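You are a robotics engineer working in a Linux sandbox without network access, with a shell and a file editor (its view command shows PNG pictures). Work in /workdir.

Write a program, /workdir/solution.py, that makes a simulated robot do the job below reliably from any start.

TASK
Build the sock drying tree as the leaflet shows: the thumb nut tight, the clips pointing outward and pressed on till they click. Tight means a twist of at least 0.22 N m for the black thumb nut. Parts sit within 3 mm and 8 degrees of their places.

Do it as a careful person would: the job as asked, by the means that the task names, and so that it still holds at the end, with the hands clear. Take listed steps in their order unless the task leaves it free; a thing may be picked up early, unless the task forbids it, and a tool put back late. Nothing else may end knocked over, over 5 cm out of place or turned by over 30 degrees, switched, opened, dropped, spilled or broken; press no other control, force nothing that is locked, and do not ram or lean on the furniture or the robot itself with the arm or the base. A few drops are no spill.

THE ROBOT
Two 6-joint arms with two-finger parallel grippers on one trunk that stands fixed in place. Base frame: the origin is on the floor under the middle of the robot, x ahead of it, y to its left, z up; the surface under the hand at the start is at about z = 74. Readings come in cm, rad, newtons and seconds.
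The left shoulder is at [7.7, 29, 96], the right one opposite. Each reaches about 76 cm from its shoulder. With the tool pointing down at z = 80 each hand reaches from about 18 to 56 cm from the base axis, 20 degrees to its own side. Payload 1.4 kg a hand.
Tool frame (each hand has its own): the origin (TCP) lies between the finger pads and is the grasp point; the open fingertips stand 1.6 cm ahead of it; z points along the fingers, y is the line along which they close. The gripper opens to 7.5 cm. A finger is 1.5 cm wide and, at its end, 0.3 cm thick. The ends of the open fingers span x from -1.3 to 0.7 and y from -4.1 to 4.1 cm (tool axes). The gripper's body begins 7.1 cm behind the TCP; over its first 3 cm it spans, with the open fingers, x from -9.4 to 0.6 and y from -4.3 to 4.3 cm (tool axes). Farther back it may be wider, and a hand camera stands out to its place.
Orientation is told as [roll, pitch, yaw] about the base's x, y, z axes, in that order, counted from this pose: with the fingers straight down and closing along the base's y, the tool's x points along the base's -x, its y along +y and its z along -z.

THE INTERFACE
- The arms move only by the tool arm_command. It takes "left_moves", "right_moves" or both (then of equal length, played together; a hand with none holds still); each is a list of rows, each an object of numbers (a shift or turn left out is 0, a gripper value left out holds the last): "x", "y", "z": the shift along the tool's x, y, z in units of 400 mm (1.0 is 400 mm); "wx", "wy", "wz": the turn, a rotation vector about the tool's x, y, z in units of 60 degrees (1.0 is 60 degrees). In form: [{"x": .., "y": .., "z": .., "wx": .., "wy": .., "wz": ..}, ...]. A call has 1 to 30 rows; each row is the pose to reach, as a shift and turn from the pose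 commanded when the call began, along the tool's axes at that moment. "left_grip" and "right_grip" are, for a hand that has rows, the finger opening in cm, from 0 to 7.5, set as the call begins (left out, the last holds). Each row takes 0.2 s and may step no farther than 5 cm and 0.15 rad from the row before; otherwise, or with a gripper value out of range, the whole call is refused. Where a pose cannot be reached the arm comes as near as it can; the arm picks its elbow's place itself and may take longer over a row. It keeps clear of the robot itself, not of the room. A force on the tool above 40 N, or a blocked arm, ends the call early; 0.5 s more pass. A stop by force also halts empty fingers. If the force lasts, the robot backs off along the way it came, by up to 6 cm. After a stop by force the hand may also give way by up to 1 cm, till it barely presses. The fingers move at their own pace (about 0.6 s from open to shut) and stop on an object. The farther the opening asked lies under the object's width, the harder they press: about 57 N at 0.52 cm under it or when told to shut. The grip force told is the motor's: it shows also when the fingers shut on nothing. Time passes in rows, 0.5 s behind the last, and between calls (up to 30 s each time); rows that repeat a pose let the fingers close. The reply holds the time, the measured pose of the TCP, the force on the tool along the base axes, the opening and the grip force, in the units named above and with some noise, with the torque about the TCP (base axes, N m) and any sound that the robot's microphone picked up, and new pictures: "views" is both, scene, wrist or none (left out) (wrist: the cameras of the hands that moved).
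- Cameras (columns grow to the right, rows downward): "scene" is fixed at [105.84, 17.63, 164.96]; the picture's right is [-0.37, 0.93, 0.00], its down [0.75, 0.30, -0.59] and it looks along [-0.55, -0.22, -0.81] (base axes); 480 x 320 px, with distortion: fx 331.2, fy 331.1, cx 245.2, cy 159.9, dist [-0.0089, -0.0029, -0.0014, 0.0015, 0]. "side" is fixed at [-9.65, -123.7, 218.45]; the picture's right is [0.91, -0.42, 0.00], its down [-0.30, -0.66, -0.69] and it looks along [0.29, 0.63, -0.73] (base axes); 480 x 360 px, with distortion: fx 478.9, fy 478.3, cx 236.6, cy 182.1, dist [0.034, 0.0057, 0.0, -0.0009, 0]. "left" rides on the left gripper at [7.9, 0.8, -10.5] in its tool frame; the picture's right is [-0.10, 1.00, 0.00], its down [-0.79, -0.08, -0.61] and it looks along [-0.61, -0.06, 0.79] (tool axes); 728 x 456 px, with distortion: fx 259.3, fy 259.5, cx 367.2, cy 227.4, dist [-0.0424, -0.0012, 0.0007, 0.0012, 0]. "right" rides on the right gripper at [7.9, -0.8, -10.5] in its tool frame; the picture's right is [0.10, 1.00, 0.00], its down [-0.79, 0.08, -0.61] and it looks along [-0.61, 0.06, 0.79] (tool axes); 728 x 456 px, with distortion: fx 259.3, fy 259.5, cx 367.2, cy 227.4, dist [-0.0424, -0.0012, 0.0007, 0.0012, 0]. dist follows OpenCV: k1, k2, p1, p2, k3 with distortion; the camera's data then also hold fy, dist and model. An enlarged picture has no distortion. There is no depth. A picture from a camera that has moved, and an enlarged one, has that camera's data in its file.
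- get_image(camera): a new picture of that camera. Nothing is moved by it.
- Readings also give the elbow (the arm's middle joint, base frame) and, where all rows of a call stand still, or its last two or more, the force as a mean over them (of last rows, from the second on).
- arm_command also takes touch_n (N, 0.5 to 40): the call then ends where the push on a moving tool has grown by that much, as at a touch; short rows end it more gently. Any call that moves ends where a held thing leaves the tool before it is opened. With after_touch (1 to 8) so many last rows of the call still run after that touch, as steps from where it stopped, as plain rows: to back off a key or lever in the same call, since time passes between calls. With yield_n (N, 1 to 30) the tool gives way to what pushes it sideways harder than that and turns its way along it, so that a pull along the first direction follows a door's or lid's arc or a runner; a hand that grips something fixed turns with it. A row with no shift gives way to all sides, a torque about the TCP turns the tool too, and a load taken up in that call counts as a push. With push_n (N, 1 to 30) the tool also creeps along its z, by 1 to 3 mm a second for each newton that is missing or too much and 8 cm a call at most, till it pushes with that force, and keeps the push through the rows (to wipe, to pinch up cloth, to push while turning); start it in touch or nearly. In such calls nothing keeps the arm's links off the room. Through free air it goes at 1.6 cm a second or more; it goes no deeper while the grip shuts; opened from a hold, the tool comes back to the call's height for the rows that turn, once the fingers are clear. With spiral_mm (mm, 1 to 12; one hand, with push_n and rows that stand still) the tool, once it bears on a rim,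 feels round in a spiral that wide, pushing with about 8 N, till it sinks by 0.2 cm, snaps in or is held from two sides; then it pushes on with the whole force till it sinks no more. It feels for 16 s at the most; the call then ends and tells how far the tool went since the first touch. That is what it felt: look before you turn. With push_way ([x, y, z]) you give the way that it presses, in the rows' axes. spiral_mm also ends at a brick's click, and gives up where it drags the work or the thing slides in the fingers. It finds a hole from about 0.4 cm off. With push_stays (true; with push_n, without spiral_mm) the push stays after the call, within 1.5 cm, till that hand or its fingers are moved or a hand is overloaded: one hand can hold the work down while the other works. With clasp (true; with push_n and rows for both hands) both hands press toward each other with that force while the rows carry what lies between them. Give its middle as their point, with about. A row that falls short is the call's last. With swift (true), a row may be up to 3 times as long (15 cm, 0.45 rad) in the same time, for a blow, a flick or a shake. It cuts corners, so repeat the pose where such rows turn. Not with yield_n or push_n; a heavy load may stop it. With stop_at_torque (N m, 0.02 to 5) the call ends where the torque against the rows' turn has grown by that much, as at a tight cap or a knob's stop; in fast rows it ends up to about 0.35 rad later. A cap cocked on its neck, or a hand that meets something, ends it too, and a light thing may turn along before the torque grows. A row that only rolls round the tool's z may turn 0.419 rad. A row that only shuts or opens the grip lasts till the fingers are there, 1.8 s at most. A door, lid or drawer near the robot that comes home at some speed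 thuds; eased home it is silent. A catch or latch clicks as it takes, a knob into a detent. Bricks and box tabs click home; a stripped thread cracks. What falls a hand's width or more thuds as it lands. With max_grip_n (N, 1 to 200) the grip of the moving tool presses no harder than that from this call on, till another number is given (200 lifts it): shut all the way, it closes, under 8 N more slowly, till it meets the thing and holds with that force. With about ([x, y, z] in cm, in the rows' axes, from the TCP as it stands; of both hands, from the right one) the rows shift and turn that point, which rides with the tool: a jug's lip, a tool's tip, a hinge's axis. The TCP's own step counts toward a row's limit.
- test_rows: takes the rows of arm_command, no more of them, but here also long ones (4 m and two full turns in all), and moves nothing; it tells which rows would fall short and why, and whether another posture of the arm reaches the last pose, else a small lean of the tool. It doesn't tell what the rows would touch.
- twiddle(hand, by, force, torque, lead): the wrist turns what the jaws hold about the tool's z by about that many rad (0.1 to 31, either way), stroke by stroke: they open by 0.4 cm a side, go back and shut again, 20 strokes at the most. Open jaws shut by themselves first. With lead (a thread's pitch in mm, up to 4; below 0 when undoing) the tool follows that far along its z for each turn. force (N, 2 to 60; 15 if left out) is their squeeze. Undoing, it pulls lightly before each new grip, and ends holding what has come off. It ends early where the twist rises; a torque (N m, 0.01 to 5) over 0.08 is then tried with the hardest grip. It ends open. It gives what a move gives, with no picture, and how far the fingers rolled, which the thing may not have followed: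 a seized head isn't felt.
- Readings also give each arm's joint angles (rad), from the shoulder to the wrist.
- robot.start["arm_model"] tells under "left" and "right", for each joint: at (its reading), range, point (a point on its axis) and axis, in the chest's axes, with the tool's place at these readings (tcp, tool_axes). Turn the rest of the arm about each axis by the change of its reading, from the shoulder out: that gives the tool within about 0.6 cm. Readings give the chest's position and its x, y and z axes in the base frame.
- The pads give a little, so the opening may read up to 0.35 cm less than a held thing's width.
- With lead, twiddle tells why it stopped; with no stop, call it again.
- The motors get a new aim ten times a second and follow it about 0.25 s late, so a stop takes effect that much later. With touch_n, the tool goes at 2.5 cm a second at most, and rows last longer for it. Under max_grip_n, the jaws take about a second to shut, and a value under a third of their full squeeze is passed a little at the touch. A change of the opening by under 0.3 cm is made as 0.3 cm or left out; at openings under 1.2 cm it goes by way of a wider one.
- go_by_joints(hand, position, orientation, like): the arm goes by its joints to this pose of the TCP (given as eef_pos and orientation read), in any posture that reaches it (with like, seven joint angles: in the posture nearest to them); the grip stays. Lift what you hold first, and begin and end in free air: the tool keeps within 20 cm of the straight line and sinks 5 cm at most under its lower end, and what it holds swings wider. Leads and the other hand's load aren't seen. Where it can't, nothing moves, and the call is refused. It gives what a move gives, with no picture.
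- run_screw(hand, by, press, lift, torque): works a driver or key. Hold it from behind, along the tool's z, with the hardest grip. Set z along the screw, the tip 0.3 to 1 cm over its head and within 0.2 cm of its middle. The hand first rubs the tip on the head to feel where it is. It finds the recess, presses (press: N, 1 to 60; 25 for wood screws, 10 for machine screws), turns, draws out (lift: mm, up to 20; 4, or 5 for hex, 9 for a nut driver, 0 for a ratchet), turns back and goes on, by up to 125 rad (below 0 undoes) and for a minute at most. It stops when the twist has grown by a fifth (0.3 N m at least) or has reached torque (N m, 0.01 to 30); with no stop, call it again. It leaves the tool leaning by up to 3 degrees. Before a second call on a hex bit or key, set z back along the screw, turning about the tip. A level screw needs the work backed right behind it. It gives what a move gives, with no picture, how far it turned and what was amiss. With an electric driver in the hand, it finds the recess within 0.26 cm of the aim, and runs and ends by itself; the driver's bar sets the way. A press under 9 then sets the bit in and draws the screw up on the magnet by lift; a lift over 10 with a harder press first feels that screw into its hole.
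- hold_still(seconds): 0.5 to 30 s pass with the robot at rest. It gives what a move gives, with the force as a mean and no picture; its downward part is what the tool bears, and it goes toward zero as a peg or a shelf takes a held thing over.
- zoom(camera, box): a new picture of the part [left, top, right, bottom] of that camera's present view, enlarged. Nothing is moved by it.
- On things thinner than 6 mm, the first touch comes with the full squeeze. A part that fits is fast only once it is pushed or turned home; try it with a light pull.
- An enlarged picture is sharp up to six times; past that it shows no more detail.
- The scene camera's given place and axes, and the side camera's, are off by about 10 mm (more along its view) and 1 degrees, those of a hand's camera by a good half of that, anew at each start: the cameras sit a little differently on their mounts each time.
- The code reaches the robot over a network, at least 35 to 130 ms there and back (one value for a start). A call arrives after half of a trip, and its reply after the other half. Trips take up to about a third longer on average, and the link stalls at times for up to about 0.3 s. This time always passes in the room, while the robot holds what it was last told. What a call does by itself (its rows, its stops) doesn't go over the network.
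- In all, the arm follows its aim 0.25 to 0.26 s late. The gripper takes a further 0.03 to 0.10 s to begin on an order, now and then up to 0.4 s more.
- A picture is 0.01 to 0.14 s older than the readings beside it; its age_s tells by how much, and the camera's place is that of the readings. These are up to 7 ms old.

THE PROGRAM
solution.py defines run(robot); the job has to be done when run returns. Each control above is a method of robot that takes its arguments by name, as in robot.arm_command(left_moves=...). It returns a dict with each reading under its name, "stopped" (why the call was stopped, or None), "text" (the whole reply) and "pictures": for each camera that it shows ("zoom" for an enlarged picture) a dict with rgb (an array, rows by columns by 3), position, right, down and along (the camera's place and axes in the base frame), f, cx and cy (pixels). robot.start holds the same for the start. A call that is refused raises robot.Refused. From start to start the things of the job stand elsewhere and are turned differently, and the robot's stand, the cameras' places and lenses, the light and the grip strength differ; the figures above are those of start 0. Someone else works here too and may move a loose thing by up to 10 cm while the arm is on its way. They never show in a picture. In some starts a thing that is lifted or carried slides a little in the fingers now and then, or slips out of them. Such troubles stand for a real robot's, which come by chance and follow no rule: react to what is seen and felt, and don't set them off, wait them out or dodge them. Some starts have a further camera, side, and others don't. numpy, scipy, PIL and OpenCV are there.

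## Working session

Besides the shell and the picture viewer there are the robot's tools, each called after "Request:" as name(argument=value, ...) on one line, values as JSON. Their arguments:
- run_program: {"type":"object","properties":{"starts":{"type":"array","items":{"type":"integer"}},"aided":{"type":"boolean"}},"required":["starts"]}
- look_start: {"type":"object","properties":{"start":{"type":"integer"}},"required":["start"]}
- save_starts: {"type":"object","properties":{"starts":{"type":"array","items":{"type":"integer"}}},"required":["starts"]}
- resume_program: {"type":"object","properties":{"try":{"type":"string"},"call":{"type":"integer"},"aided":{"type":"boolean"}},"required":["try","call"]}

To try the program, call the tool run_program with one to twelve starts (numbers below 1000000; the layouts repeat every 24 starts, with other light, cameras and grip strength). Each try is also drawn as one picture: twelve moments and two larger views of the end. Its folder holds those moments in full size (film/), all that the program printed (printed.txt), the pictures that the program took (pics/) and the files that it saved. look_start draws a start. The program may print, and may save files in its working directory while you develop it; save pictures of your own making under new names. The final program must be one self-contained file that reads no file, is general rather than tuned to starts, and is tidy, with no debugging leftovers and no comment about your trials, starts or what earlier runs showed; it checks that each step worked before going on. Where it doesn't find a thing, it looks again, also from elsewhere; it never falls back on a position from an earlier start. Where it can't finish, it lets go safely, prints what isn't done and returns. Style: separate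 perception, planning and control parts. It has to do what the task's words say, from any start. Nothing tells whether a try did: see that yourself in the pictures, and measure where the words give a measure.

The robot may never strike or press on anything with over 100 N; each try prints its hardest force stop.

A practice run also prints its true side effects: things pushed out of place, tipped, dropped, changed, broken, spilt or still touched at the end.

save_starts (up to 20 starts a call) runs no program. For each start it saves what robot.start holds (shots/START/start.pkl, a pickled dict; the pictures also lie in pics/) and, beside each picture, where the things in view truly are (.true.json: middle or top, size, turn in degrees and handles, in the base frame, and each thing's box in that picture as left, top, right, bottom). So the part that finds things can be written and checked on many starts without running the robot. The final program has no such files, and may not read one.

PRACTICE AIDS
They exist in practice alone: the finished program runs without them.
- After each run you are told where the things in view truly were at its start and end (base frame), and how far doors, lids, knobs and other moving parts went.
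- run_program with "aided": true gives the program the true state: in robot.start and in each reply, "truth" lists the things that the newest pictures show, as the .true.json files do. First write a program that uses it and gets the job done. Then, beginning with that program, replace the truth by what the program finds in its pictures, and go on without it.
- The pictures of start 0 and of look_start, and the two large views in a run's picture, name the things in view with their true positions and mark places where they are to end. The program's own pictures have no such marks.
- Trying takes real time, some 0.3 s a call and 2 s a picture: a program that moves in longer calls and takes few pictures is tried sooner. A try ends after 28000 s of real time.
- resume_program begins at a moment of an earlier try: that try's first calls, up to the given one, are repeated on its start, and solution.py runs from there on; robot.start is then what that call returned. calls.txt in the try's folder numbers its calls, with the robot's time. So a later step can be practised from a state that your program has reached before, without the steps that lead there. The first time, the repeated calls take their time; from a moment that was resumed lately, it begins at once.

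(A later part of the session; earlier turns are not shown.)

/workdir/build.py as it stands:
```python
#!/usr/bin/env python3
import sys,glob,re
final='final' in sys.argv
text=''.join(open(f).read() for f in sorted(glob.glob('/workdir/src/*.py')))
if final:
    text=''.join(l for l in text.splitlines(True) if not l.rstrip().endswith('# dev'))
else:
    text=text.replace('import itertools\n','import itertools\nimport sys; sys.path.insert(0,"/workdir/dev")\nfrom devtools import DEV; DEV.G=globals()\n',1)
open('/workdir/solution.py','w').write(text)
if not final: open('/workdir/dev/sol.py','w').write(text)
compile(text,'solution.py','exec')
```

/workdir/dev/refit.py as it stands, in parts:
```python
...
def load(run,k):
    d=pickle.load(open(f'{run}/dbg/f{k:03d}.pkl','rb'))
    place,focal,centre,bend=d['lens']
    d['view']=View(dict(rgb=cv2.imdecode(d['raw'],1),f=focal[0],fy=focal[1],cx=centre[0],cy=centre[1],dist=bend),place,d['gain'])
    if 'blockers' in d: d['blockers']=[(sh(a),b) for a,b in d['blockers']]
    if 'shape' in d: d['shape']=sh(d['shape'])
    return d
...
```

```bash
cd /workdir && cat src/j_job.py
```

```text
# ======================================================================================
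# The job
# ======================================================================================

class Job:
    PARKED = (35, 22, 100, 0, 10)                                                   # bearing, radius, height, yaw, pitch
    SURVEY = ((-25, 20, 98, 30, 0), (-25, 34, 98, 60, 10), (-22, 42, 105, 5, 28), (20, 34, 98, -60, 10),
              (0, 34, 98, 30, 10), (0, 34, 98, 60, 10), (20, 41, 102, 30, 20))
    SITE = np.array([35.6, 3.0, TABLE])                                             # where the hands reach all of the tree
    NUDGED = ((0.7, 0.7, 0), np.array([0, 0, 8]) * DEG)
    PLAY = ((0.03, 0.03, 0.01), np.array([0.3, 0.3, 2.5]) * DEG)
    ASKEW = ((0.3, 0.3, 0.3), np.array([5, 5, 8]) * DEG)
    STAND_LIFT, STAND_PULL = 13.0, 3.5
    NUT_TOUCH, NUT_TORQUE = 0.11, 0.35                                              # N m beyond the arm's own friction
    MOST_TROUBLES = 25

    def __init__(self, robot):
        start = robot.start
        self.world = World({name: inverse(Hand.read_tool(start, name)) @ camera_pose(start["pictures"][name]) for name in SIDES})
        self.hands = [Hand(robot, self.world, name) for name in SIDES]
        self.eyes, self.planner = Eyes(robot, self.world), Planner(self.world, self.hands)
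        self.active = None              # the hand that is not parked
        self.hexagon_known = self.nut_tight = self.troubled = False

    # ---- getting about

    @staticmethod
    def station(hand, bearing, radius, height, yaw, pitch):
        """A pose given from the hand's shoulder, with angles in degrees that count outward."""
        position = shoulder(hand.side) * (1, 1, 0) + radius * heading(hand.side * bearing * DEG) + height * UP
        return tool_pose(position, hand.side * (bearing + yaw) * DEG, pitch * DEG)

    def travel(self, hand, tool, opening=None):
        if self.active not in (None, hand):
            self.park(self.active)
        self.active = hand
        if opening is not None and opening > hand.opening:
            hand.opening = opening
        way = self.planner.route(hand, hand.readings_for(tool))
        if way is None and opening is not None and hand.width < opening - 0.5:
            hand.opening = hand.width
            self.travel(hand, tool)
            hand.grip(opening)
        elif way is None:
            raise Trouble(f"the {hand.name} hand found no free way")
        else:
            hand.travel(way, opening)

    def park(self, hand):
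        self.active = hand
        self.travel(hand, self.station(hand, *self.PARKED))
        self.active = None

    # ---- looking

    def survey(self):
        shots = []
        for hand in self.hands:
            self.park(hand)
        for hand in self.hands:
            for k, station in enumerate(self.SURVEY):
                self.travel(hand, self.station(hand, *station), OPEN)
                picture = self.eyes.wide_picture(hand)
                shots.append((hand, hand.q, picture))
                self.eyes.gains[hand.name] = colour_gain([shot[2] for shot in shots if shot[0] is hand])
                if k == 0:
                    self.eyes.sight_fingers(hand)
                    hand.grip(2.5)
                    self.eyes.sight_fingers(hand)
                    hand.grip(OPEN)
                self.eyes.glance(hand, picture, again=3)
        self.eyes.map_table(shots)
        DEV.world(self)  # dev

    def search(self, kind):
        """The loose parts of a kind; if none is known, looks over the table till one shows."""
        for hand, station in itertools.product(self.hands, self.SURVEY):
            if self.world.loose(kind):
                break
            self.travel(hand, self.station(hand, *station), OPEN)
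            self.eyes.glance(hand)
        if not self.world.loose(kind):
            raise Trouble(f"no {kind.name} is to be seen")
        return self.world.loose(kind)

    def measure_hexagon(self):
        """Turns the stand's frame so that it has the flats of the hexagon where the hub has those of its bore."""
        stand, yaws, scores = self.world.mounted(STAND)[0], np.arange(60) * DEG, 0
        for hand, tool in self.planner.lookouts(apply(stand.place, (POST_TOP + 2) * UP), [self.active or self.hands[0]])[:3]:
            self.travel(hand, tool, OPEN)
            if self.eyes.sight(hand, stand, moved=self.NUDGED):
                scores = scores + self.eyes.hex_scores(hand, stand, yaws)
        if np.ptp(scores) == 0:
            raise Trouble("the stand's hexagon did not show")
        DEV.log("hexagon", np.argmax(scores), np.round(scores[::3], 1))  # dev
        stand.place = stand.place @ upright((0, 0, 0), yaws[np.argmax(scores)] - yaw_of(stand.place))
        self.hexagon_known = True

    # ---- handling

    def approach(self, pick):
        """Takes the open hand over a loose thing, for a fresh look at it and at what lies round it."""
        hand, thing, grasp, kind = pick.hand, pick.thing, pick.grasp, pick.thing.kind
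        DEV.log("grasp", kind.name, hand.name, thing.middle, "cost", pick.cost, "pitch", 180 - tilt_of(grasp.tool) / DEG, "skew", grasp.skew / DEG)  # dev
        self.travel(hand, shifted(thing.place @ grasp.tool, grasp.rise * UP), grasp.opening)
        self.eyes.glance(hand)
        if thing not in self.world.things or not self.eyes.sight(hand, thing, moved=self.NUDGED):
            if thing in self.world.things:
                self.world.things.remove(thing)
            raise Trouble(f"the {kind.name} is not where it was seen")
        if not self.planner.still_free(pick):
            raise Trouble(f"the way to the {kind.name} is no longer free")

    def close_on(self, pick):
        hand, thing, grasp, kind = pick.hand, pick.thing, pick.grasp, pick.thing.kind
        goal = thing.place @ grasp.tool
        if apart(hand.tool[:3, 3], goal[:3, 3]) > 0.3:
            hand.glide(shifted(goal, grasp.rise * UP))
        hand.glide(shifted(goal, 0.8 * UP))
        hand.settle(goal, (0, 0, PAD), 0.12)
        miss = apply(inverse(goal), hand.tool[:3, 3]) * (1, 0, 1)
        hand.grip(0)
        DEV.log("gripped", hand.width, "of", grasp.width)  # dev
        if not -0.4 < hand.width - grasp.width < 0.3 or hand.width < 0.4 * grasp.width - 0.02:
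            hand.grip(grasp.opening)
            self.world.doubt(thing, *self.NUDGED)
            raise Trouble(f"the fingers did not close well on the {kind.name}")
        self.world.things.remove(thing)
        place = shifted(inverse(grasp.closed), -miss)
        hand.held = Held(kind, grasp.width, place, place)

    def take(self, pick):
        self.approach(pick)
        self.close_on(pick)
        pick.hand.glide(self.planner.way_out(pick.hand, pick.grasp.rise), pace=0.8)
        self.check_load(pick.hand)

    def check_load(self, hand):
        if not self.eyes.sight_held(hand):
            raise Trouble(f"the {hand.held.kind.name} doesn't show in the {hand.name} hand")

    def let_go(self, hand, opening, rise, seat=None):
        """Opens the fingers, draws them up, and returns the thing that they held."""
        thing = self.world.add(hand.held.kind, seat.place if seat else hand.load, (0.15, 0.15, 0.1), np.array([1, 1, 3]) * DEG, seat)
        hand.held = None
        hand.grip(opening)
        hand.glide(self.planner.way_out(hand, rise))
        return thing

    def put_down(self, hand):
        """Lays the held part on the table, if possible where it can be taken for mounting."""
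        kind = hand.held.kind
        for _ in range(3):
            grasp, ghost = Grasp.for_laying(hand.held), Thing(kind, hand.load, None)
            picks = [Pick(hand, ghost, grasp, 0)]
            place = self.planner.resting_place(ghost, picks, self.planner.mountings(kind))[1]
            place = self.planner.resting_place(ghost, picks)[1] if place is None else place
            if place is None:
                break
            DEV.log("put down", kind.name, apply(place, kind.middle), yaw_of(place) / DEG)  # dev
            self.travel(hand, shifted(place @ grasp.tool, grasp.rise * UP))
            self.eyes.glance(hand)
            self.eyes.sight_held(hand)
            goal = place @ Grasp.for_laying(hand.held).tool
            if distances(apply(place, kind.probes), self.planner.obstacles(hand)).min() > 1.5:
                hand.glide(shifted(goal, 0.8 * UP))
                hand.ease(goal, rows=16, force=-1.0 * UP)
                return self.look_after(hand, self.let_go(hand, grasp.opening, grasp.rise))
        raise Trouble(f"there is no room to lay the {kind.name} down")

    def look_after(self, hand, thing):
        """Measures a thing that has just been left on the table."""
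        self.world.things.remove(thing)
        thing = self.world.add(thing.kind, upright((*thing.place[:2, 3], TABLE), yaw_of(thing.place)), (0.3, 0.3, 0.01), np.array([0.05, 0.05, 4]) * DEG)
        self.eyes.sight(hand, thing, moved=self.NUDGED)

    # ---- the stand

    def set_up_stand(self):
        """One step towards having the stand at its site: clears a part out of its way, or slides it there."""
        stand, planner = self.search(STAND)[0], self.planner
        if planner.site is None:
            planner.site = upright(self.SITE * (1, math.copysign(1, self.search(NUT)[0].middle[1]), 1))
        if apart(stand.middle, planner.site[:3, 3]) < 1.2:
            planner.site, stand.mounted = None, True
            return
        hindering = [thing for thing in self.world.loose() if thing is not stand and planner.in_the_way(thing)]
        picks = [pick for thing in hindering if (pick := planner.staging(thing, planner.mountings(thing.kind)))]
        if picks:
            pick = min(picks, key=lambda each: each.cost)
            self.take(pick)
            self.put_down(pick.hand)
        else:
            self.slide_stand(stand)

    def slide_stand(self, stand):
        """The stand is too heavy to lift, so the hand takes most of its weight and slides it."""
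        pick, goal = self.planner.drag(stand)
        if pick is None:
            raise Trouble("neither hand can slide the stand")
        hand, known = pick.hand, self.world.loose()
        self.approach(pick)
        if any(self.planner.in_the_path(thing) for thing in self.world.loose() if thing not in known):
            raise Trouble("a part has come into the stand's path")
        self.close_on(pick)
        start, end = hand.tool, goal @ pick.grasp.tool
        hand.glide(start, force=self.STAND_LIFT / 2 * UP)
        for attempt in range(4):
            way = (goal[:3, 3] - hand.load[:3, 3]) * (1, 1, 0)
            DEV.log("slide", hand.load[:3, 3], "tilt", tilt_of(hand.load) / DEG, "way", way, hand.force)  # dev
            if norm(way) < 0.5:
                break
            end = shifted(end, way * (attempt > 0))
            hand.glide(end, pace=0.6, start=start, force=self.STAND_LIFT * UP + self.STAND_PULL * way / norm(way))
            start = end
        level = upright((*hand.load[:2, 3], TABLE), yaw_of(hand.load)) @ pick.grasp.tool
        hand.glide(level, start=level, force=self.STAND_LIFT / 2 * UP)
        hand.glide(level, start=level, learn=0)
        self.look_after(hand, self.let_go(hand, OPEN, pick.grasp.rise))

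    # ---- mounting

    def advance(self, kind):
        """Mounts a part of this kind, or else lays one where it can be taken for that."""
        if kind is HUB and not self.hexagon_known:
            self.measure_hexagon()
        things, mountings = self.search(kind), self.planner.mountings(kind)
        things = [thing for thing in things if thing.place[2, 3] > TABLE + 1] or things
        pick = self.planner.direct(things, mountings)
        if pick:
            self.take(pick)
            return self.mount(pick.hand)
        picks = [pick for thing in things if (pick := self.planner.staging(thing, mountings))]
        if not picks:
            raise Trouble(f"no hand can bring the {kind.name} to its place")
        pick = min(picks, key=lambda each: each.cost)
        self.take(pick)
        self.put_down(pick.hand)

    @staticmethod
    def over(hand, seat, height):
        """The tool pose that holds the part so high over its seat."""
        return shifted(seat.place, height * seat.place[:3, 2]) @ inverse(hand.held.place)

    def sight_anchor(self, hand, seat, moved=None):
        """Measures what a part goes on. All but the stand have play, and may have been turned by a touch."""
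        if seat.anchor.kind is not STAND:
            self.world.doubt(seat.anchor, *self.PLAY)
        return self.eyes.sight(hand, seat.anchor, moved=moved)

    def height_over(self, hand, seat):
        """Measures the held part and what it goes on; returns how high it is over its seat."""
        seen = self.sight_anchor(hand, seat)
        self.check_load(hand)
        DEV.log("offset", seat.miss(hand.load)[:3], seat.miss(hand.load)[3:] / DEG, seen)  # dev
        return seat.miss(hand.load)[2]

    def mount(self, hand):
        kind, world, planner = hand.held.kind, self.world, self.planner
        seat, strain = planner.best_seat(hand, world.free_seats(kind), Grasp.of(hand.held), planner.tree_obstacles(hand, kind))
        if seat is None:
            raise Trouble(f"the {kind.name} can't be mounted as it is held")
        DEV.log("mount", kind.name, hand.name, seat.place[:3, 3], yaw_of(seat.place) / DEG, "strain", strain)  # dev
        self.travel(hand, planner.viewpoint(hand, self.eyes, self.over(hand, seat, seat.gates[0] + 2), seat.anchor))
        if not self.sight_anchor(hand, seat, self.NUDGED):
            raise Trouble(f"the {seat.anchor.kind.name} is not where it was seen")
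        self.check_load(hand)
        self.travel(hand, self.over(hand, seat, seat.gates[0] + 1.2))
        for gate in seat.gates:
            self.pass_gate(hand, seat, gate)
        self.lower_home(hand, seat)
        if kind is CLIP:
            self.press_till_click(hand, seat)
        self.confirm(hand, self.let_go(hand, hand.held.width + planner.RELEASE, 3.5, seat))

    def line_up(self, hand, seat, gate, aside):
        """Brings the bore just over what it has to find, and returns the tool pose for that."""
        hand.glide(self.over(hand, seat, gate + 0.8), pace=0.4)
        foot = hand.held.place[:3, 3]
        for _ in range(3):
            hand.settle(shifted(self.over(hand, seat, gate + 0.5), aside), foot, 0.1)
            self.height_over(hand, seat)
            if apart(hand.load[:3, 3] - aside, apply(seat.place, gate * UP)) < 0.25:
                break
        return shifted(self.over(hand, seat, gate + 0.5), aside)

    def pass_gate(self, hand, seat, gate):
        aside = np.zeros(3)
        for attempt in range(8):
            start = self.line_up(hand, seat, gate, aside)
            hand.ease(shifted(start, -1.4 * UP), start, force=-1.0 * UP)
            excess = self.height_over(hand, seat) - gate
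            if excess < -0.45:
                return
            ray = hand.load[:3, 3] - self.eyes.lens(hand).eye
            aside = ray * (1, 1, 0) * np.clip(excess, -0.25, 0.25) / ray[2] + 0.1 * (attempt > 1) * heading(2.4 * attempt)
            DEV.log("stuck", gate, excess, aside)  # dev
        raise Trouble(f"the {hand.held.kind.name} doesn't go on")

    def lower_home(self, hand, seat):
        """Takes a part that is past all gates down to its seat, and turns it straight there."""
        kind = hand.held.kind
        rest = THREAD if kind is NUT else 0
        if seat.miss(hand.load)[2] > 1.5:
            hand.glide(self.over(hand, seat, 0.8), pace=0.3, learn=0)
        for force, skew in ((1.5, 1.5), (3.0, 2.0), (3.0, 3.0), (5.0, 5.0)):
            hand.ease(self.over(hand, seat, rest), force=-force * UP)
            if self.height_over(hand, seat) < rest + 0.25 and (kind not in (ARM, CLIP) or abs(seat.miss(hand.load)[5]) < skew * DEG):
                return
        raise Trouble(f"the {kind.name} doesn't go all the way down")

    def press_till_click(self, hand, seat):
        home, hand.heard = self.over(hand, seat, 0), ""
        for force in range(6, 33, 2):
            hand.follow([hand.readings_for(home)] * 2, force=-force * UP)
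            DEV.log("press", force, hand.force, hand.tool[:3, 3] - home[:3, 3], hand.heard)  # dev
            if "snap" in hand.heard or "click" in hand.heard:
                break
        for share in (0.5, 0.1):
            hand.follow([hand.readings_for(home)] * 2, force=-share * force * UP)
        if not ("snap" in hand.heard or "click" in hand.heard):
            raise Trouble("the clip did not click")

    def confirm(self, hand, thing):
        """Checks, from other sides too if need be, that a part that has just been let go of is on its seat."""
        seat, seen = thing.seat, False
        for _, tool in [(hand, None)] + self.planner.lookouts(apply(seat.place, thing.kind.middle), [hand])[:2]:
            if tool is not None:
                self.travel(hand, tool, OPEN)
            self.sight_anchor(hand, seat)
            seen = self.eyes.sight(hand, thing, moved=self.ASKEW) or seen
            DEV.log("confirm", thing.kind.name, seen, seat.miss(thing.place)[:3] * 10, seat.miss(thing.place)[3:] / DEG)  # dev
            if seen and thing.sits:
                return
            self.world.doubt(thing, *self.PLAY)
        if not seen:
            self.world.things.remove(thing)
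        elif thing.kind is not CLIP:
            thing.mounted, thing.seat = False, None
        raise Trouble(f"the {thing.kind.name} doesn't sit right")

    # ---- the nut

    def tighten(self):
        """Screws the nut down, stroke by stroke, till it takes the torque."""
        nut, idle = self.world.mounted(NUT)[0], []
        hand, grasp, sweep = self.planner.stroke(nut)
        DEV.log("stroke", hand.name, sweep)  # dev
        if sweep < 0.5:
            raise Trouble("neither hand can turn the nut")
        self.travel(hand, shifted(upright(nut.place[:3, 3]) @ grasp.tool, grasp.rise * UP), grasp.opening)
        axis = self.sight_nut(hand, nut)
        hand.glide(shifted(axis @ grasp.tool, 0.8 * UP))
        for _ in range(math.ceil(1.6 * THREAD / PITCH * 2 * math.pi / sweep)):
            hand.settle(axis @ grasp.tool, (0, 0, PAD), 0.15)
            hand.grip(0)
            if abs(hand.width - grasp.width) > 0.45:
                raise Trouble("the fingers did not close well on the nut")
            turned, tight = self.turn_nut(hand, axis, sweep, idle)
            hand.grip(grasp.opening)
            hand.swing(axis, grasp.tool, -turned, 0, learn=0)
            axis = self.sight_nut(hand, nut)
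            if tight and nut.seat.miss(nut.place)[2] > 0.3:
                raise Trouble("the nut binds before it is down")
            if tight:
                self.nut_tight = True
                return hand.glide(shifted(hand.tool, grasp.rise * UP))
        raise Trouble("the nut doesn't get tight")

    def sight_nut(self, hand, nut):
        self.world.doubt(nut, (0.05, 0.05, 0.1), np.zeros(3))
        self.eyes.sight(hand, nut, moved=self.NUDGED)
        DEV.log("nut", nut.seat.miss(nut.place)[:3])  # dev
        return upright(nut.place[:3, 3])

    def turn_nut(self, hand, axis, sweep, idle):
        """One stroke; returns its angle and whether the nut is tight. `idle` gathers angles and twists of free running."""
        hold, turned, twists = inverse(axis) @ hand.tool, 0.0, [0.0]
        while turned < sweep - 0.05:
            bears = twists[-1] > self.NUT_TOUCH
            step = min(0.06 if bears or not turned else 0.26, sweep - turned)
            hand.swing(axis, hold, -turned, -turned - step, force=-(6.0 if bears else 1.5) * UP)
            turned += step
            twists.append(hand.torque[2] - np.median([twist for angle, twist in idle if abs(angle - turned) < 0.4] or [0.06]))
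            DEV.log("turn", turned, hand.torque[2], twists[-1])  # dev
            if twists[-1] < self.NUT_TOUCH:
                idle.append((turned, hand.torque[2]))
            elif np.mean(twists[-2:]) > self.NUT_TORQUE:
                return turned, True
        return turned, False

    # ---- the whole

    def recover(self):
        """Gets the working hand clear and empty."""
        hand = self.active or self.hands[0]
        if hand.held and hand.held.kind is STAND:
            self.look_after(hand, self.let_go(hand, OPEN, 1.0))
        elif not hand.held and hand.opening < hand.width - 0.1:
            hand.grip(min(OPEN, hand.width + self.planner.RELEASE))
        hand.glide(self.planner.way_out(hand), learn=0)
        if not all(each.aim_known for each in self.hands):
            for each in self.hands:
                each.reset_aim()
        if hand.held:
            self.put_down(hand)
        self.troubled = False

    def next_step(self):
        if self.troubled:
            return self.recover
        if self.world.table is None:
            return self.survey
        if not self.world.mounted(STAND):
            return self.set_up_stand
        if self.world.mounted(NUT) and not self.nut_tight:
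            return self.tighten
        return next((partial(self.advance, kind) for kind in MOUNTS if len(self.world.mounted(kind)) < kind.count), None)

    def build(self):
        troubles = 0
        while (step := self.next_step()) and troubles < self.MOST_TROUBLES:
            DEV.checkpoint(self)  # dev
            try:
                step()
            except Trouble as trouble:
                print(f"Trying again: {trouble}.")
                DEV.trouble(self, trouble)  # dev
                troubles, self.troubled = troubles + 1, True
        self.withdraw()
        DEV.world(self)  # dev
        print("\n".join(self.faults()) or "The sock drying tree is built.")

    def withdraw(self):
        """Leaves both hands empty and clear, as far as that can be done."""
        for hand in sorted(self.hands, key=lambda each: each is not self.active):
            for action in (self.unload, self.park):
                try:
                    action(hand)
                except Trouble as trouble:
                    print(f"While withdrawing: {trouble}.")

    def unload(self, hand):
        """Lets go of a part on whatever is under it."""
        if hand.held:
            hand.glide(shifted(hand.tool, -self.planner.depth_below(hand) * UP), learn=0)
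            self.let_go(hand, min(OPEN, hand.width + 1.5), 3.5)

    def faults(self):
        counts = {kind: sum(thing.seat is None or thing.sits for thing in self.world.mounted(kind)) for kind in KINDS}
        found = [f"Not done: {kind.name}, {count} of {kind.count} in place." for kind, count in counts.items() if count < kind.count]
        return found + ["Not done: the thumb nut is not tight."] * (not self.nut_tight)


def run(robot):
    robot = DEV.begin(robot)  # dev
    job = Job(robot)
    DEV.restore(job)  # dev
    with DEV.guard():  # dev
        job.build()  # dev
    return  # dev
    job.build()
```

```bash
cd /workdir && cat dev/devtools.py dev/cfg.py dev/ev.py dev/refit.py dev/ed.py; ls runs | tail -30; ls dev
```

```text
import numpy as np, cv2, pickle, time, os, sys
np.set_printoptions(precision=2,suppress=True,linewidth=200)
class DevStop(Exception): pass
class Dev:
    Stop=DevStop
    def __init__(s): s.n=0; s.k=0; s.f=None; s.G=None; s.truth=None; s.t0=time.time(); s.clock=0; s.moves=[]
    def begin(s,robot):
        os.makedirs('dbg',exist_ok=True); s.f=open('dbg/log.txt','w',buffering=1); s.robot=robot; s.state=None
        cfg=dict(); exec(open('/workdir/dev/cfg.py').read(),cfg); s.cfg=cfg
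        if robot.start.get('clock',1)>0.5 or 'left_eef_pos' not in robot.start:
            s.state=pickle.load(open(cfg['RESUME'],'rb')); s.n=s.state['n']; s.k=s.state['k']
            class P:
                start=s.state['start']
                def __getattr__(_,a): return getattr(robot,a)
            s.robot=P()
        return s.robot
    def checkpoint(s,job):
        w=job.world; T=w.things
        st=dict(n=s.n,k=s.k,start=s.robot.start,errors=w.errors,mounts=w.mounts,cov=w.covariance,table=w.table and w.table.__dict__,
            things=[dict(t.__dict__,kind=t.kind.name,seat=t.seat and (T.index(t.seat.anchor),t.seat.offset,t.seat.gates)) for t in T],
            hands=[dict({k:v for k,v in h.__dict__.items() if k not in('robot','world','held')},held=h.held and dict(h.held.__dict__,kind=h.held.kind.name)) for h in job.hands],gains=job.eyes.gains,site=job.planner.site,
            job={k:v for k,v in job.__dict__.items() if isinstance(v,(bool,int,float,np.ndarray))},active=job.active and job.active.name)
        pickle.dump(st,open(f'dbg/ck{s.n:04d}.pkl','wb')); s.log('checkpoint',s.n,'sim %.0f real %.0f'%(s.clock,time.time()-s.t0))
        stop=s.cfg.get('STOP')
        if stop and sum(t.mounted for t in T)>=stop: s.world(job); job.MOST_TROUBLES=-1; raise DevStop
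    def restore(s,job,st=None):
        st=st or s.state; G=s.G
        if not st: return
        w=job.world; K={k.name:k for k in G['KINDS']}
        w.errors,w.mounts,w.covariance=st['errors'],st['mounts'],st['cov']
        if st['table']: w.table=G['TableMap'].__new__(G['TableMap']); w.table.__dict__.update(st['table'])
        for d in st['things']:
            t=G['Thing'](None,None,None); t.__dict__.update(d); t.kind=K[d['kind']]; w.things.append(t)
        for t in w.things:
            if t.seat: t.seat=G['Seat'](w.things[t.seat[0]],*t.seat[1:])
        for h,d in zip(job.hands,st['hands']):
            h.__dict__.update(d)
            if h.held: h.held=G['Held'](**dict(h.held,kind=K[h.held['kind']]))
            if h.name==st['active']: job.active=h
        job.eyes.gains=st['gains']; job.planner.site=st['site']; job.__dict__.update(st['job'])
    def trouble(s,job,t):
        import traceback
        s.log('TROUBLE',t,[f.name for f in traceback.extract_tb(t.__traceback__)]); s.troubles=getattr(s,'troubles',0)+1
        if s.troubles>s.cfg.get('TROUBLES',99): s.world(job); raise DevStop
    def guard(s):
        import contextlib; return contextlib.suppress(DevStop)
    def call(s): s.n+=1
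    def note(s,*a):
        if s.f: print(f'{s.n:4d}',*[round(float(x),3) if isinstance(x,(float,np.floating)) else x for x in a],file=s.f)
    def log(s,*a): s.note('##',*a)
    def reply(s,hand,r):
        s.clock=r.get('clock',0)
        extra=[l for l in r['text'].split('\n') if not l.startswith(('left_','right_','chest','clock')) and 'joints allow' not in l and l.strip()]
        if extra or r['stopped']: s.log('reply',r['stopped'],extra)
    def follow(s,h,goal,shake):
        s.note('move' if shake is None else 'ease',h.name[0],h.tool[:3,3],'miss',np.round((h.q-goal)*1000,1),'F',h.force,'T',h.torque,'w',h.width)
    def raw(s,view): return cv2.imencode('.jpg',np.round(view.rgb/view.gain*255).astype(np.uint8),[1,96,cv2.IMWRITE_JPEG_SAMPLING_FACTOR,cv2.IMWRITE_JPEG_SAMPLING_FACTOR_444])[1]
    def fit(s,name,view,shape,guess,spread,blockers,starts,fit):
        if not view or not fit: s.note('fit',name,'no view'); return
        G=s.G; d=G['between'](guess,fit.place); s.k+=1
        s.note('fit',s.k,name,'OK' if fit.good else 'BAD','seen %.1f out %.2f det %.2f col %.2f'%(fit.seen,fit.outline,fit.detail,fit.colour),'at',fit.place[:3,3],'yaw %.1f tilt %.1f'%(G['yaw_of'](fit.place)*57.3,G['tilt_of'](fit.place)*57.3),'d',d[:3]*10,d[3:]*57.3)
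        if not s.f: return
        pickle.dump(dict(n=s.n,name=name,lens=(view.place,view.focal,view.centre,view.bend),gain=view.gain,raw=s.raw(view),shape=s.key(shape),guess=guess,spread=spread,blockers=[(s.key(a),b) for a,b in blockers],starts=starts,place=fit.place),open(f'dbg/f{s.k:03d}.pkl','wb'))
    def key(s,shape):
        for k in s.G['KINDS']:
            if k.shape is shape: return k.name
        return float(2*np.abs(shape.corners[0][:,1]).min())
    def draw(s,view,shape,place,blockers,text):
        im=np.ascontiguousarray((np.clip(view.rgb,0,1)*255).astype(np.uint8)[:,:,::-1]); e=s.G['visible_edges'](view,shape,place,blockers)
        for u,o in zip(e.pixels,e.outline): cv2.circle(im,tuple(np.round(u*8).astype(int).tolist()),7,(255,0,255) if o else (255,255,0),-1,cv2.LINE_AA,3)
        cv2.putText(im,text,(4,445),0,.7,(0,255,255),2); return im
    def glance(s,view,covered,found):
        s.k+=1; s.note('glance',s.k,[k.name for k,_,_ in found])
        if not s.f: return
        im=np.ascontiguousarray((np.clip(view.rgb,0,1)*255).astype(np.uint8)[:,:,::-1]); cv2.drawContours(im,cv2.findContours(covered,0,1)[0],-1,(0,255,255),1)
        for k,u,y in found: cv2.putText(im,k.name[:4],tuple(u.astype(int).tolist()),0,.45,(255,0,255),1)
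        cv2.putText(im,str(s.k),(4,445),0,.7,(0,255,255),2); cv2.imwrite(f'dbg/f{s.k:03d}.jpg',im)
        pickle.dump(dict(n=s.n,name='glance',lens=(view.place,view.focal,view.centre,view.bend),gain=view.gain,raw=s.raw(view),covered=np.packbits(covered)),open(f'dbg/f{s.k:03d}.pkl','wb'))
    def hexagon(s,view,stand,yaws,scores,blockers):
        s.k+=1; s.note('hex',s.k,'best %.0f'%(yaws[scores.argmax()]*57.3),np.round(scores[::3],1))
        if view and s.f:
            im=np.ascontiguousarray((np.clip(view.rgb,0,1)*255).astype(np.uint8)[:,:,::-1]); cv2.imwrite(f'dbg/f{s.k:03d}.jpg',im)
            pickle.dump(dict(n=s.n,name='hex',lens=(view.place,view.focal,view.centre,view.bend),gain=view.gain,raw=s.raw(view),place=stand.place,blockers=[(s.key(a),b) for a,b in blockers]),open(f'dbg/f{s.k:03d}.pkl','wb'))
    def world(s,job):
        G=s.G; w=job.world
        for t in sorted(w.things,key=lambda t:t.kind.name):
            c={'arm':4.3,'clip':2.2}.get(t.kind.name,0); s.log('thing',t.kind.name,G['apply'](t.place,(c,0,0)),'yaw %.1f tilt %.1f'%(G['yaw_of'](t.place)*57.3,G['tilt_of'](t.place)*57.3),t.sightings,'mounted'*t.mounted)
        for h in job.hands: s.log('cal',h.name,w.errors[h.name][:12]*57.3,'mount',G['between'](h.given_mount,w.mounts[h.name])*[1,1,1,57,57,57],'bias',h.bias*1000)
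        if w.table:
            L=w.table.leaflet; s.log('leaflet',None if L is None else (L[:3,3],round(G['yaw_of'](L)*57.3)))
            im=cv2.cvtColor(np.clip(w.table.inland*20+(w.table.inland>0)*80,0,255).astype(np.uint8),8); P=lambda p:tuple(((p[:2]-w.table.ORIGIN)/w.table.CELL)[::-1].astype(int).tolist())
            for t in w.things:
                for p in G['apply'](t.place,t.kind.probes): cv2.circle(im,P(p),1,(0,0,255),-1)
            if L is not None: cv2.line(im,P(G['apply'](L,(0,21,0))),P(G['apply'](L,(0,-21,0))),(0,255,0),1)
            cv2.imwrite('dbg/map.png',im)
        s.log('time real %.0f cpu %.0f sim %.0f'%(time.time()-s.t0,time.process_time(),s.clock)); pickle.dump(s.moves,open('dbg/moves.pkl','wb'))
DEV=Dev()
RESUME='/workdir/dev/resume.pkl'
STOP=None
TROUBLES=8
#!/usr/bin/env python3
# compact event line per run: usage ev.py RUNPREFIX
import sys,glob,re
for d in sorted(glob.glob('/workdir/runs/'+sys.argv[1]+'*'),key=lambda s:(s.split('_')[0],int(s.split('start')[1]))):
    out=[]
    for l in open(d+'/dbg/log.txt'):
        w=l.split()
        if len(w)<3 or w[1]!='##': continue
        k=w[2]
        if k=='mount': out.append(f'\n   {w[0]} M:{w[3]}')  if False else out.append(f'| {w[0]}:{w[3]}')
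        elif k=='stuck': out.append(f's{float(w[3]):.0f}')
        elif k=='put': out.append(f'[{w[4]}]')
        elif k=='TROUBLE': out.append(f'<{w[0]} '+' '.join(w[3:]).split('[')[0].replace('the ','')[:34]+'>')
        elif k=='press' and 'snap' in l: out.append('snap'+w[3])
        elif k=='reply' and 'snap' not in l: out.append(f'!{w[0]}'+' '.join(w[3:])[:50])
    print(d.split('/')[-1],re.sub(r'(s\d+)( \1)+',lambda m:f'{m.group(1)}x{len(m.group(0).split())}',' '.join(out)))
import sys,pickle,json,glob; sys.path.insert(0,'/workdir/dev')
from sol import *
K={k.name:k for k in KINDS}
def sh(k): return K[k].shape if k in K else hand_shape(round(k,2))
def load(run,k):
    d=pickle.load(open(f'{run}/dbg/f{k:03d}.pkl','rb'))
    place,focal,centre,bend=d['lens']
    d['view']=View(dict(rgb=cv2.imdecode(d['raw'],1),f=focal[0],fy=focal[1],cx=centre[0],cy=centre[1],dist=bend),place,d['gain'])
    if 'blockers' in d: d['blockers']=[(sh(a),b) for a,b in d['blockers']]
    if 'shape' in d: d['shape']=sh(d['shape'])
    return d
if __name__=='__main__':
    from mont import mont
    run=sorted(glob.glob('/workdir/runs/'+sys.argv[1]+'*'),key=len)[0]; ims=[]
    for k in map(int,sys.argv[4:]):
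        d=load(run,k)
        ims.append(DEV.draw(d['view'],d['shape'],d['place'],d['blockers'],f"{k} {d['name']}") if 'shape' in d else cv2.imread(f'{run}/dbg/f{k:03d}.jpg'))
    mont(ims,int(sys.argv[2]),int(sys.argv[3]))
import os; os.chdir('/workdir')
def sub(p,a,b,n=1):
    s=open(p).read(); assert a in s,(p,a); open(p,'w').write(s.replace(a,b) if n==0 else s.replace(a,b,n))
def cut(p,a,b,new):
    s=open(p).read(); i=s.index(a); j=s.index(b,i+1) if b else len(s); open(p,'w').write(s[:i]+new+s[j:])
009_start0
010_start0
011_start0
012_start0
012_start6
013_start0
013_start6
014_start0
015_start0
016_start0
017_start0
017_start6
018_start0
019_start0
020_start0
021_start0
022_start0
023_start0
024_start1
024_start10
024_start11
024_start12
024_start2
024_start20
024_start22
024_start3
024_start4
024_start5
024_start7
024_start9
__pycache__
cfg.py
cmp.py
devtools.py
ed.py
err.pkl
ev.py
exp.py
fake.py
fake_extra.py
fit0.py
hubfit.pkl
kin0.py
lib0.py
mont.py
mount.pkl
old
pmodels.py
refit.py
resume.pkl
sol.py
t_beam.py
t_err.py
t_err2.py
t_err3.py
t_fing.py
t_grip.py
t_hub.py
t_k.py
t_parts.py
t_stand.py
t_tri.py
x_fric.py
```

```bash
cd /workdir && python3 dev/ev.py 024 | cut -c1-1500
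```

```text
024_start1 [arm] [clip] | 156:drip | 210:hub s4x8 <283 hub doesn't go on > [hub] | 302:hub s4x8 <373 hub doesn't go on > [hub] | 391:hub s4x8 <461 hub doesn't go on > [hub] | 480:hub s4x8 <549 hub doesn't go on > [hub] | 567:hub s6 s4x8 <643 hub doesn't go on > [hub] | 662:hub s4x8 <731 hub doesn't go on > [hub] | 750:hub s4x8 <821 hub doesn't go on > [hub] | 840:hub s4x8 <912 hub doesn't go on > [hub] | 930:hub s6 s4x8 <1011 hub doesn't go on >
024_start2 <99 arm is not where it was seen > [arm] [clip] [arm] | 189:drip | 246:hub s4x3 | 313:arm | 343:arm <355 arm doesn't show in left hand > [arm] | 375:arm | 403:arm | 431:arm | 464:arm | 492:arm <520 clamp collar doesn't show in right> [clamp] <538 clamp collar doesn't show in right> [clamp] <555 clamp collar doesn't show in right> [clamp] <575 clamp collar doesn't show in right> [clamp] <592 clamp collar doesn't show in right> [clamp] <610 clamp collar doesn't show in right> [clamp] <627 clamp collar doesn't show in right>
024_start3 [clip] <106 clip is not where it was seen > [arm] <134 clip doesn't show in left hand > [clip] | 169:drip | 224:hub s4x8 <302 hub doesn't go on > [hub] | 321:hub <323 stand is not where it was seen > [hub] | 341:hub s4 <375 right hand found no free way > <376 right hand found no free way > <377 right hand found no free way > <378 right hand found no free way > <379 right hand found no free way >
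024_start4 <117 no stand is to be seen > <149 no stand is to be seen > <180 no stand is to be seen > <212 no stand is to be seen > <246 no stand is to be seen > <278 no stand is to be seen > <312 no stand is to be seen > <344 no stand is to be seen > <375 no stand is to be seen >
024_start5 [hub] [arm] | 155:drip | 209:hub s6 s4x8 <293 hub doesn't go on > [hub] | 311:hub s4x8 <384 hub doesn't go on > [hub] | 401:hub s6 s4x6 | 497:arm | 526:arm | 555:arm [arm] | 605:arm [arm] | 658:arm <670 arm doesn't show in right hand > [arm] | 689:arm <703 arm doesn't show in right hand > [arm] | 720:arm <732 arm doesn't show in right hand > [arm] | 749:arm <763 arm doesn't show in right hand > [arm] | 783:arm <797 arm doesn't show in right hand > [arm] | 815:arm <827 arm doesn't show in right hand > [arm] | 845:arm <856 arm doesn't show in right hand >
024_start7 [arm] [clip] [clip] !150None ['heard: thud'] [clip] | 194:drip | 246:hub s6x2 s4x8 <348 hub doesn't go on > [hub] | 371:hub s6 s4x8 <456 hub doesn't go on > [hub] | 476:hub s4x8 <561 hub doesn't go on > [hub] | 583:hub s4x8 <656 hub doesn't go on > [hub] | 678:hub s4x8 <754 hub doesn't go on > [hub] | 774:hub s4x8 <851 hub doesn't go on > [hub] | 871:hub s4x8 <950 hub doesn't go on > [hub] | 970:hub s4x8 <1048 hub doesn't go on > [hub] | 1068:hub s4x8 <1144 hub doesn't go on >
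024_start9 [arm] [arm] [arm] [arm] | 185:drip | 237:hub s4 | 286:arm | 320:arm | 347:arm | 378:arm | 405:arm | 434:arm | 461:clamp | 497:thumb <738 clip is not where it was seen > | 750:clip snap12 | 788:clip snap18 <820 clip is not where it was seen > <823 clip is not where it was seen > | 835:clip snap16 | 872:clip snap12 [clip] !931None ["right hand out of reach, approached as far  !932None ["right hand out of reach, approached as far  !933None ["right hand out of reach, approached as far  !935None ["right hand out of reach, approached as far  <937 fingers did not close well on clip> <949 fingers did not close well on clip> | 961:clip !966None ["right hand out of reach, approached as far  !967None ["right hand out of reach, approached as far  !968None ["right hand out of reach, approached as far  !969None ["right hand out of reach, approached as far  !970None ["right hand out of reach, approached as far  !971None ["right hand out of reach, approached as far  !974None ["right hand out of reach, approached as far  !975None ["right hand out of reach, approached as far  !976None ["right hand out of reach, approached as far  !977None ["right hand out of reach, approached as far  !980None ["right hand out of reach, approached as far  !981None ["right hand out of reach, approached as far  !982None ["right hand out of reach, approached as far  !983None ["right hand out of reach, approached as far  !989None ["right hand out of reach, approached as far  !991None ["right hand out of 
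024_start10 [clamp] [arm] [arm] [arm] [arm] | 210:drip | 263:hub s4 | 309:arm | 336:arm | 364:arm | 391:arm | 417:arm | 448:arm | 477:clamp <498 clamp collar doesn't show in right> [clamp] | 515:clamp | 549:thumb | 793:clip snap16 <826 clip is not where it was seen > | 837:clip snap20 | 876:clip snap18 | 914:clip snap14 | 952:clip s1 <988 clip doesn't go all way down > [clip] | 1007:clip <1045 clip did not click > [clip] | 1064:clip snap16 [clip] | 1118:clip <1152 clip did not click > [clip] | 1170:clip <1201 clip did not click > [clip] | 1218:clip <1250 clip did not click > [clip] | 1270:clip <1300 clip did not click > [clip] | 1318:clip <1348 clip did not click >
024_start11 <99 clip is not where it was seen > [arm] [arm] [clip] [clip] | 200:drip | 257:hub s4 | 306:arm | 333:arm | 361:arm | 389:arm | 420:arm [arm] | 468:arm | 500:clamp | 539:thumb | 793:clip snap16 | 827:clip snap14 | 862:clip snap18 | 898:clip snap18 | 933:clip snap14 [clip] | 987:clip snap16
024_start12 [arm] [arm] [clip] [arm] [clip] [arm] | 234:drip | 286:hub <322 hub doesn't go all way down > [hub] | 341:hub s4x8 <421 hub doesn't go on > [hub] | 440:hub s4x8 <515 hub doesn't go on > [hub] | 533:hub s4x8 <608 hub doesn't go on > [hub] | 627:hub s4x8 <704 hub doesn't go on > [hub] | 722:hub s4x8 <798 hub doesn't go on > [hub] | 816:hub s4x8 <890 hub doesn't go on > [hub] | 909:hub s4x8 <982 hub doesn't go on > [hub] | 1000:hub s4x8 <1069 hub doesn't go on >
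024_start20 [clip] [arm] <176 fingers did not close well on drip> <186 fingers did not close well on drip> | 195:drip <239 drip collar doesn't go all way dow> [drip] | 259:drip <299 drip collar doesn't go all way dow> [drip] | 320:drip <362 drip collar doesn't go all way dow> [drip] | 381:drip <422 drip collar doesn't go all way dow> [drip] | 441:drip <527 fingers did not close well on hub > <532 hub is not where it was seen > <569 no hub is to be seen >
024_start22 <129 no stand is to be seen > <166 no stand is to be seen > <200 no stand is to be seen > <236 no stand is to be seen > <273 no stand is to be seen > <310 no stand is to be seen > <346 no stand is to be seen > <381 no stand is to be seen > <416 no stand is to be seen >
```

```bash
cd /workdir && ./build.py >/dev/null; grep -E "glance|stand" runs/024_start4/dbg/log.txt | head -40; echo; grep -E "glance|stand" runs/024_start22/dbg/log.txt | head -30; cat dev/mont.py; python3 - <<'E'
import json,glob
for s in (4,22):
    d=json.load(open(glob.glob(f'/workdir/shots/{s}/**/*scene*.true.json',recursive=True)[0]))
    for t in (d if isinstance(d,list) else d.get('things',d)):
        if 'stand' in str(t)[:80]: print(s,t)
E
```

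```text
   8 glance 3 ['arm', 'arm', 'arm', 'arm', 'arm', 'thumb nut', 'clip', 'clip', 'clip', 'clip']
  20 glance 14 ['hub', 'arm', 'arm', 'arm', 'clip', 'clip', 'clip']
  29 glance 22 ['arm', 'clip', 'clip', 'clip', 'clip']
  34 glance 26 ['drip collar', 'arm', 'arm', 'arm', 'arm', 'clamp collar', 'thumb nut', 'thumb nut', 'clip', 'clip']
  41 glance 32 ['arm', 'clamp collar', 'clip']
  46 glance 36 ['hub', 'arm', 'arm', 'clamp collar']
  51 glance 40 ['arm', 'clamp collar']
  59 glance 44 ['drip collar', 'arm', 'arm', 'arm', 'arm', 'arm', 'clamp collar', 'thumb nut', 'clip']
  64 glance 48 ['drip collar', 'thumb nut', 'clip', 'clip', 'clip']
  69 glance 52 ['arm', 'clamp collar', 'clip', 'clip']
  73 glance 55 ['hub', 'arm', 'arm', 'arm', 'arm', 'thumb nut', 'clip', 'clip', 'clip', 'clip']
  78 glance 59 ['clip', 'clip', 'clip', 'clip']
  81 glance 61 ['drip collar', 'clip']
  85 glance 64 ['thumb nut']
  89 glance 66 ['arm', 'arm', 'arm', 'arm', 'arm', 'thumb nut', 'clip', 'clip', 'clip', 'clip']
  91 glance 67 ['hub', 'arm', 'arm', 'arm', 'clip', 'clip']
  93 glance 68 ['arm', 'clip', 'clip', 'clip', 'clip']
  95 glance 69 ['drip collar', 'arm', 'arm', 'arm', 'arm', 'arm', 'clamp collar', 'thumb nut', 'clip', 'clip']
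  97 glance 70 ['arm', 'clamp collar', 'clip']
  99 glance 71 ['hub', 'arm', 'arm', 'clamp collar']
 101 glance 72 ['arm', 'clamp collar']
 104 glance 73 ['drip collar', 'arm', 'arm', 'arm', 'arm', 'arm', 'clamp collar', 'thumb nut', 'clip', 'clip']
 106 glance 74 ['drip collar', 'thumb nut', 'clip', 'clip', 'clip']
 108 glance 75 ['arm', 'clamp collar', 'clip', 'clip']
 110 glance 76 ['hub', 'arm', 'arm', 'arm', 'arm', 'thumb nut', 'clip', 'clip', 'clip', 'clip']
 112 glance 77 ['clip', 'clip', 'clip', 'clip']
 114 glance 78 ['drip collar', 'clip']
 116 glance 79 ['thumb nut']
 117 ## TROUBLE no stand is to be seen ['build', 'set_up_stand', 'search']
 121 glance 81 ['arm', 'arm', 'arm', 'arm', 'arm', 'thumb nut', 'clip', 'clip', 'clip', 'clip']
 123 glance 82 ['hub', 'arm', 'arm', 'arm', 'clip', 'clip']
 125 glance 83 ['arm', 'clip', 'clip', 'clip', 'clip']
 127 glance 84 ['drip collar', 'arm', 'arm', 'arm', 'arm', 'arm', 'clamp collar', 'thumb nut', 'clip', 'clip']
 129 glance 85 ['arm', 'clamp collar', 'clip']
 131 glance 86 ['hub', 'arm', 'arm', 'clamp collar']
 133 glance 87 ['arm', 'clamp collar']
 136 glance 88 ['drip collar', 'arm', 'arm', 'arm', 'arm', 'arm', 'clamp collar', 'thumb nut', 'clip']
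 138 glance 89 ['drip collar', 'thumb nut', 'clip', 'clip']
 140 glance 90 ['arm', 'clamp collar', 'clip', 'clip']
 142 glance 91 ['hub', 'arm', 'arm', 'arm', 'arm', 'thumb nut', 'clip', 'clip', 'clip', 'clip']

   8 glance 3 ['drip collar', 'drip collar', 'drip collar', 'hub', 'arm', 'arm', 'arm', 'arm', 'thumb nut', 'clip', 'clip', 'clip', 'clip']
  21 glance 15 ['hub', 'arm', 'arm', 'arm', 'arm', 'clip']
  29 glance 22 ['drip collar', 'arm', 'arm', 'arm', 'thumb nut', 'clip', 'clip', 'clip', 'clip']
  36 glance 28 ['arm', 'arm', 'arm', 'clamp collar', 'clip', 'clip', 'clip', 'clip']
  43 glance 34 ['hub', 'arm', 'arm', 'arm', 'arm', 'clamp collar']
  48 glance 38 ['arm', 'arm', 'arm', 'clamp collar']
  52 glance 41 ['arm', 'clamp collar']
  61 glance 46 ['arm', 'arm', 'arm', 'arm', 'clamp collar', 'clip', 'clip', 'clip', 'clip', 'clip']
  66 glance 50 ['arm', 'arm', 'thumb nut', 'clip', 'clip', 'clip', 'clip', 'clip']
  71 glance 54 ['arm', 'arm', 'arm', 'arm', 'arm', 'clamp collar', 'thumb nut', 'clip']
  76 glance 58 ['drip collar', 'drip collar', 'drip collar', 'arm', 'thumb nut', 'thumb nut', 'clip', 'clip', 'clip', 'clip']
  83 glance 64 ['arm', 'clip', 'clip', 'clip']
  88 glance 68 ['drip collar', 'thumb nut', 'thumb nut', 'clip', 'clip', 'clip']
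  94 glance 73 ['drip collar', 'thumb nut']
  99 glance 76 ['drip collar', 'arm', 'arm', 'arm', 'arm', 'thumb nut', 'thumb nut', 'clip', 'clip', 'clip']
 101 glance 77 ['hub', 'arm', 'arm', 'arm', 'arm', 'clip']
 103 glance 78 ['drip collar', 'arm', 'arm', 'arm', 'thumb nut', 'thumb nut', 'clip', 'clip', 'clip', 'clip']
 105 glance 79 ['arm', 'arm', 'arm', 'clamp collar', 'thumb nut', 'clip', 'clip', 'clip', 'clip']
 107 glance 80 ['hub', 'arm', 'arm', 'arm', 'arm', 'clamp collar']
 109 glance 81 ['arm', 'arm', 'arm', 'clamp collar']
 111 glance 82 ['arm', 'clamp collar', 'thumb nut', 'thumb nut']
 115 glance 84 ['arm', 'arm', 'arm', 'clamp collar', 'clip', 'clip', 'clip', 'clip', 'clip', 'clip']
 117 glance 85 ['arm', 'arm', 'thumb nut', 'clip', 'clip', 'clip', 'clip']
 119 glance 86 ['arm', 'arm', 'arm', 'arm', 'arm', 'clamp collar', 'thumb nut', 'clip']
 121 glance 87 ['drip collar', 'drip collar', 'arm', 'thumb nut', 'thumb nut', 'clip', 'clip', 'clip', 'clip']
 124 glance 89 ['arm', 'clip', 'clip', 'clip']
 126 glance 90 ['drip collar', 'thumb nut', 'thumb nut', 'thumb nut', 'clip', 'clip', 'clip']
 129 glance 92 ['drip collar', 'thumb nut']
 129 ## TROUBLE no stand is to be seen ['build', 'set_up_stand', 'search']
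 133 glance 93 ['arm', 'arm', 'arm', 'arm', 'clip', 'clip', 'clip']
#!/usr/bin/env python3
# usage: mont.py cols width files...
import sys, cv2, numpy as np, os
def mont(files, cols, w, out='/workdir/v.png'):
    ims=[]
    for f in files:
        im=cv2.imread(f) if isinstance(f,str) else f
        im=cv2.resize(im,(w,int(im.shape[0]*w/im.shape[1])),interpolation=cv2.INTER_AREA if w<im.shape[1] else cv2.INTER_CUBIC)
        if isinstance(f,str): cv2.putText(im,os.path.basename(f)[:-4],(3,14),0,0.5,(0,255,255),1)
        ims.append(im)
    h=max(i.shape[0] for i in ims); rows=-(-len(ims)//cols)
    M=np.zeros((rows*h,cols*w,3),np.uint8)
    for k,i in enumerate(ims): M[k//cols*h:k//cols*h+i.shape[0],k%cols*w:k%cols*w+w]=i
    cv2.imwrite(out,M)
if __name__=='__main__': mont(sys.argv[3:],int(sys.argv[1]),int(sys.argv[2]))
4 {'name': 'drying tree stand', 'centre': [39.2, -1.3, 83.1], 'size': [16.0, 16.0, 18.2], 'yaw': -90.0, 'tilt': 0, 'foot_top_z': [74.0, 92.2], 'box': [196, 113, 244, 172]}
22 {'name': 'drying tree stand', 'centre': [41.6, 0.2, 83.1], 'size': [16.0, 16.0, 18.2], 'yaw': -161.0, 'tilt': 0, 'foot_top_z': [74.0, 92.2], 'box': [238, 84, 291, 148]}
```

```bash
cd /workdir && python3 dev/mont.py 2 728 runs/024_start4/dbg/f0{03,26,44,55}.jpg runs/024_start22/dbg/f0{03,58}.jpg
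```

```text
(no output)
```

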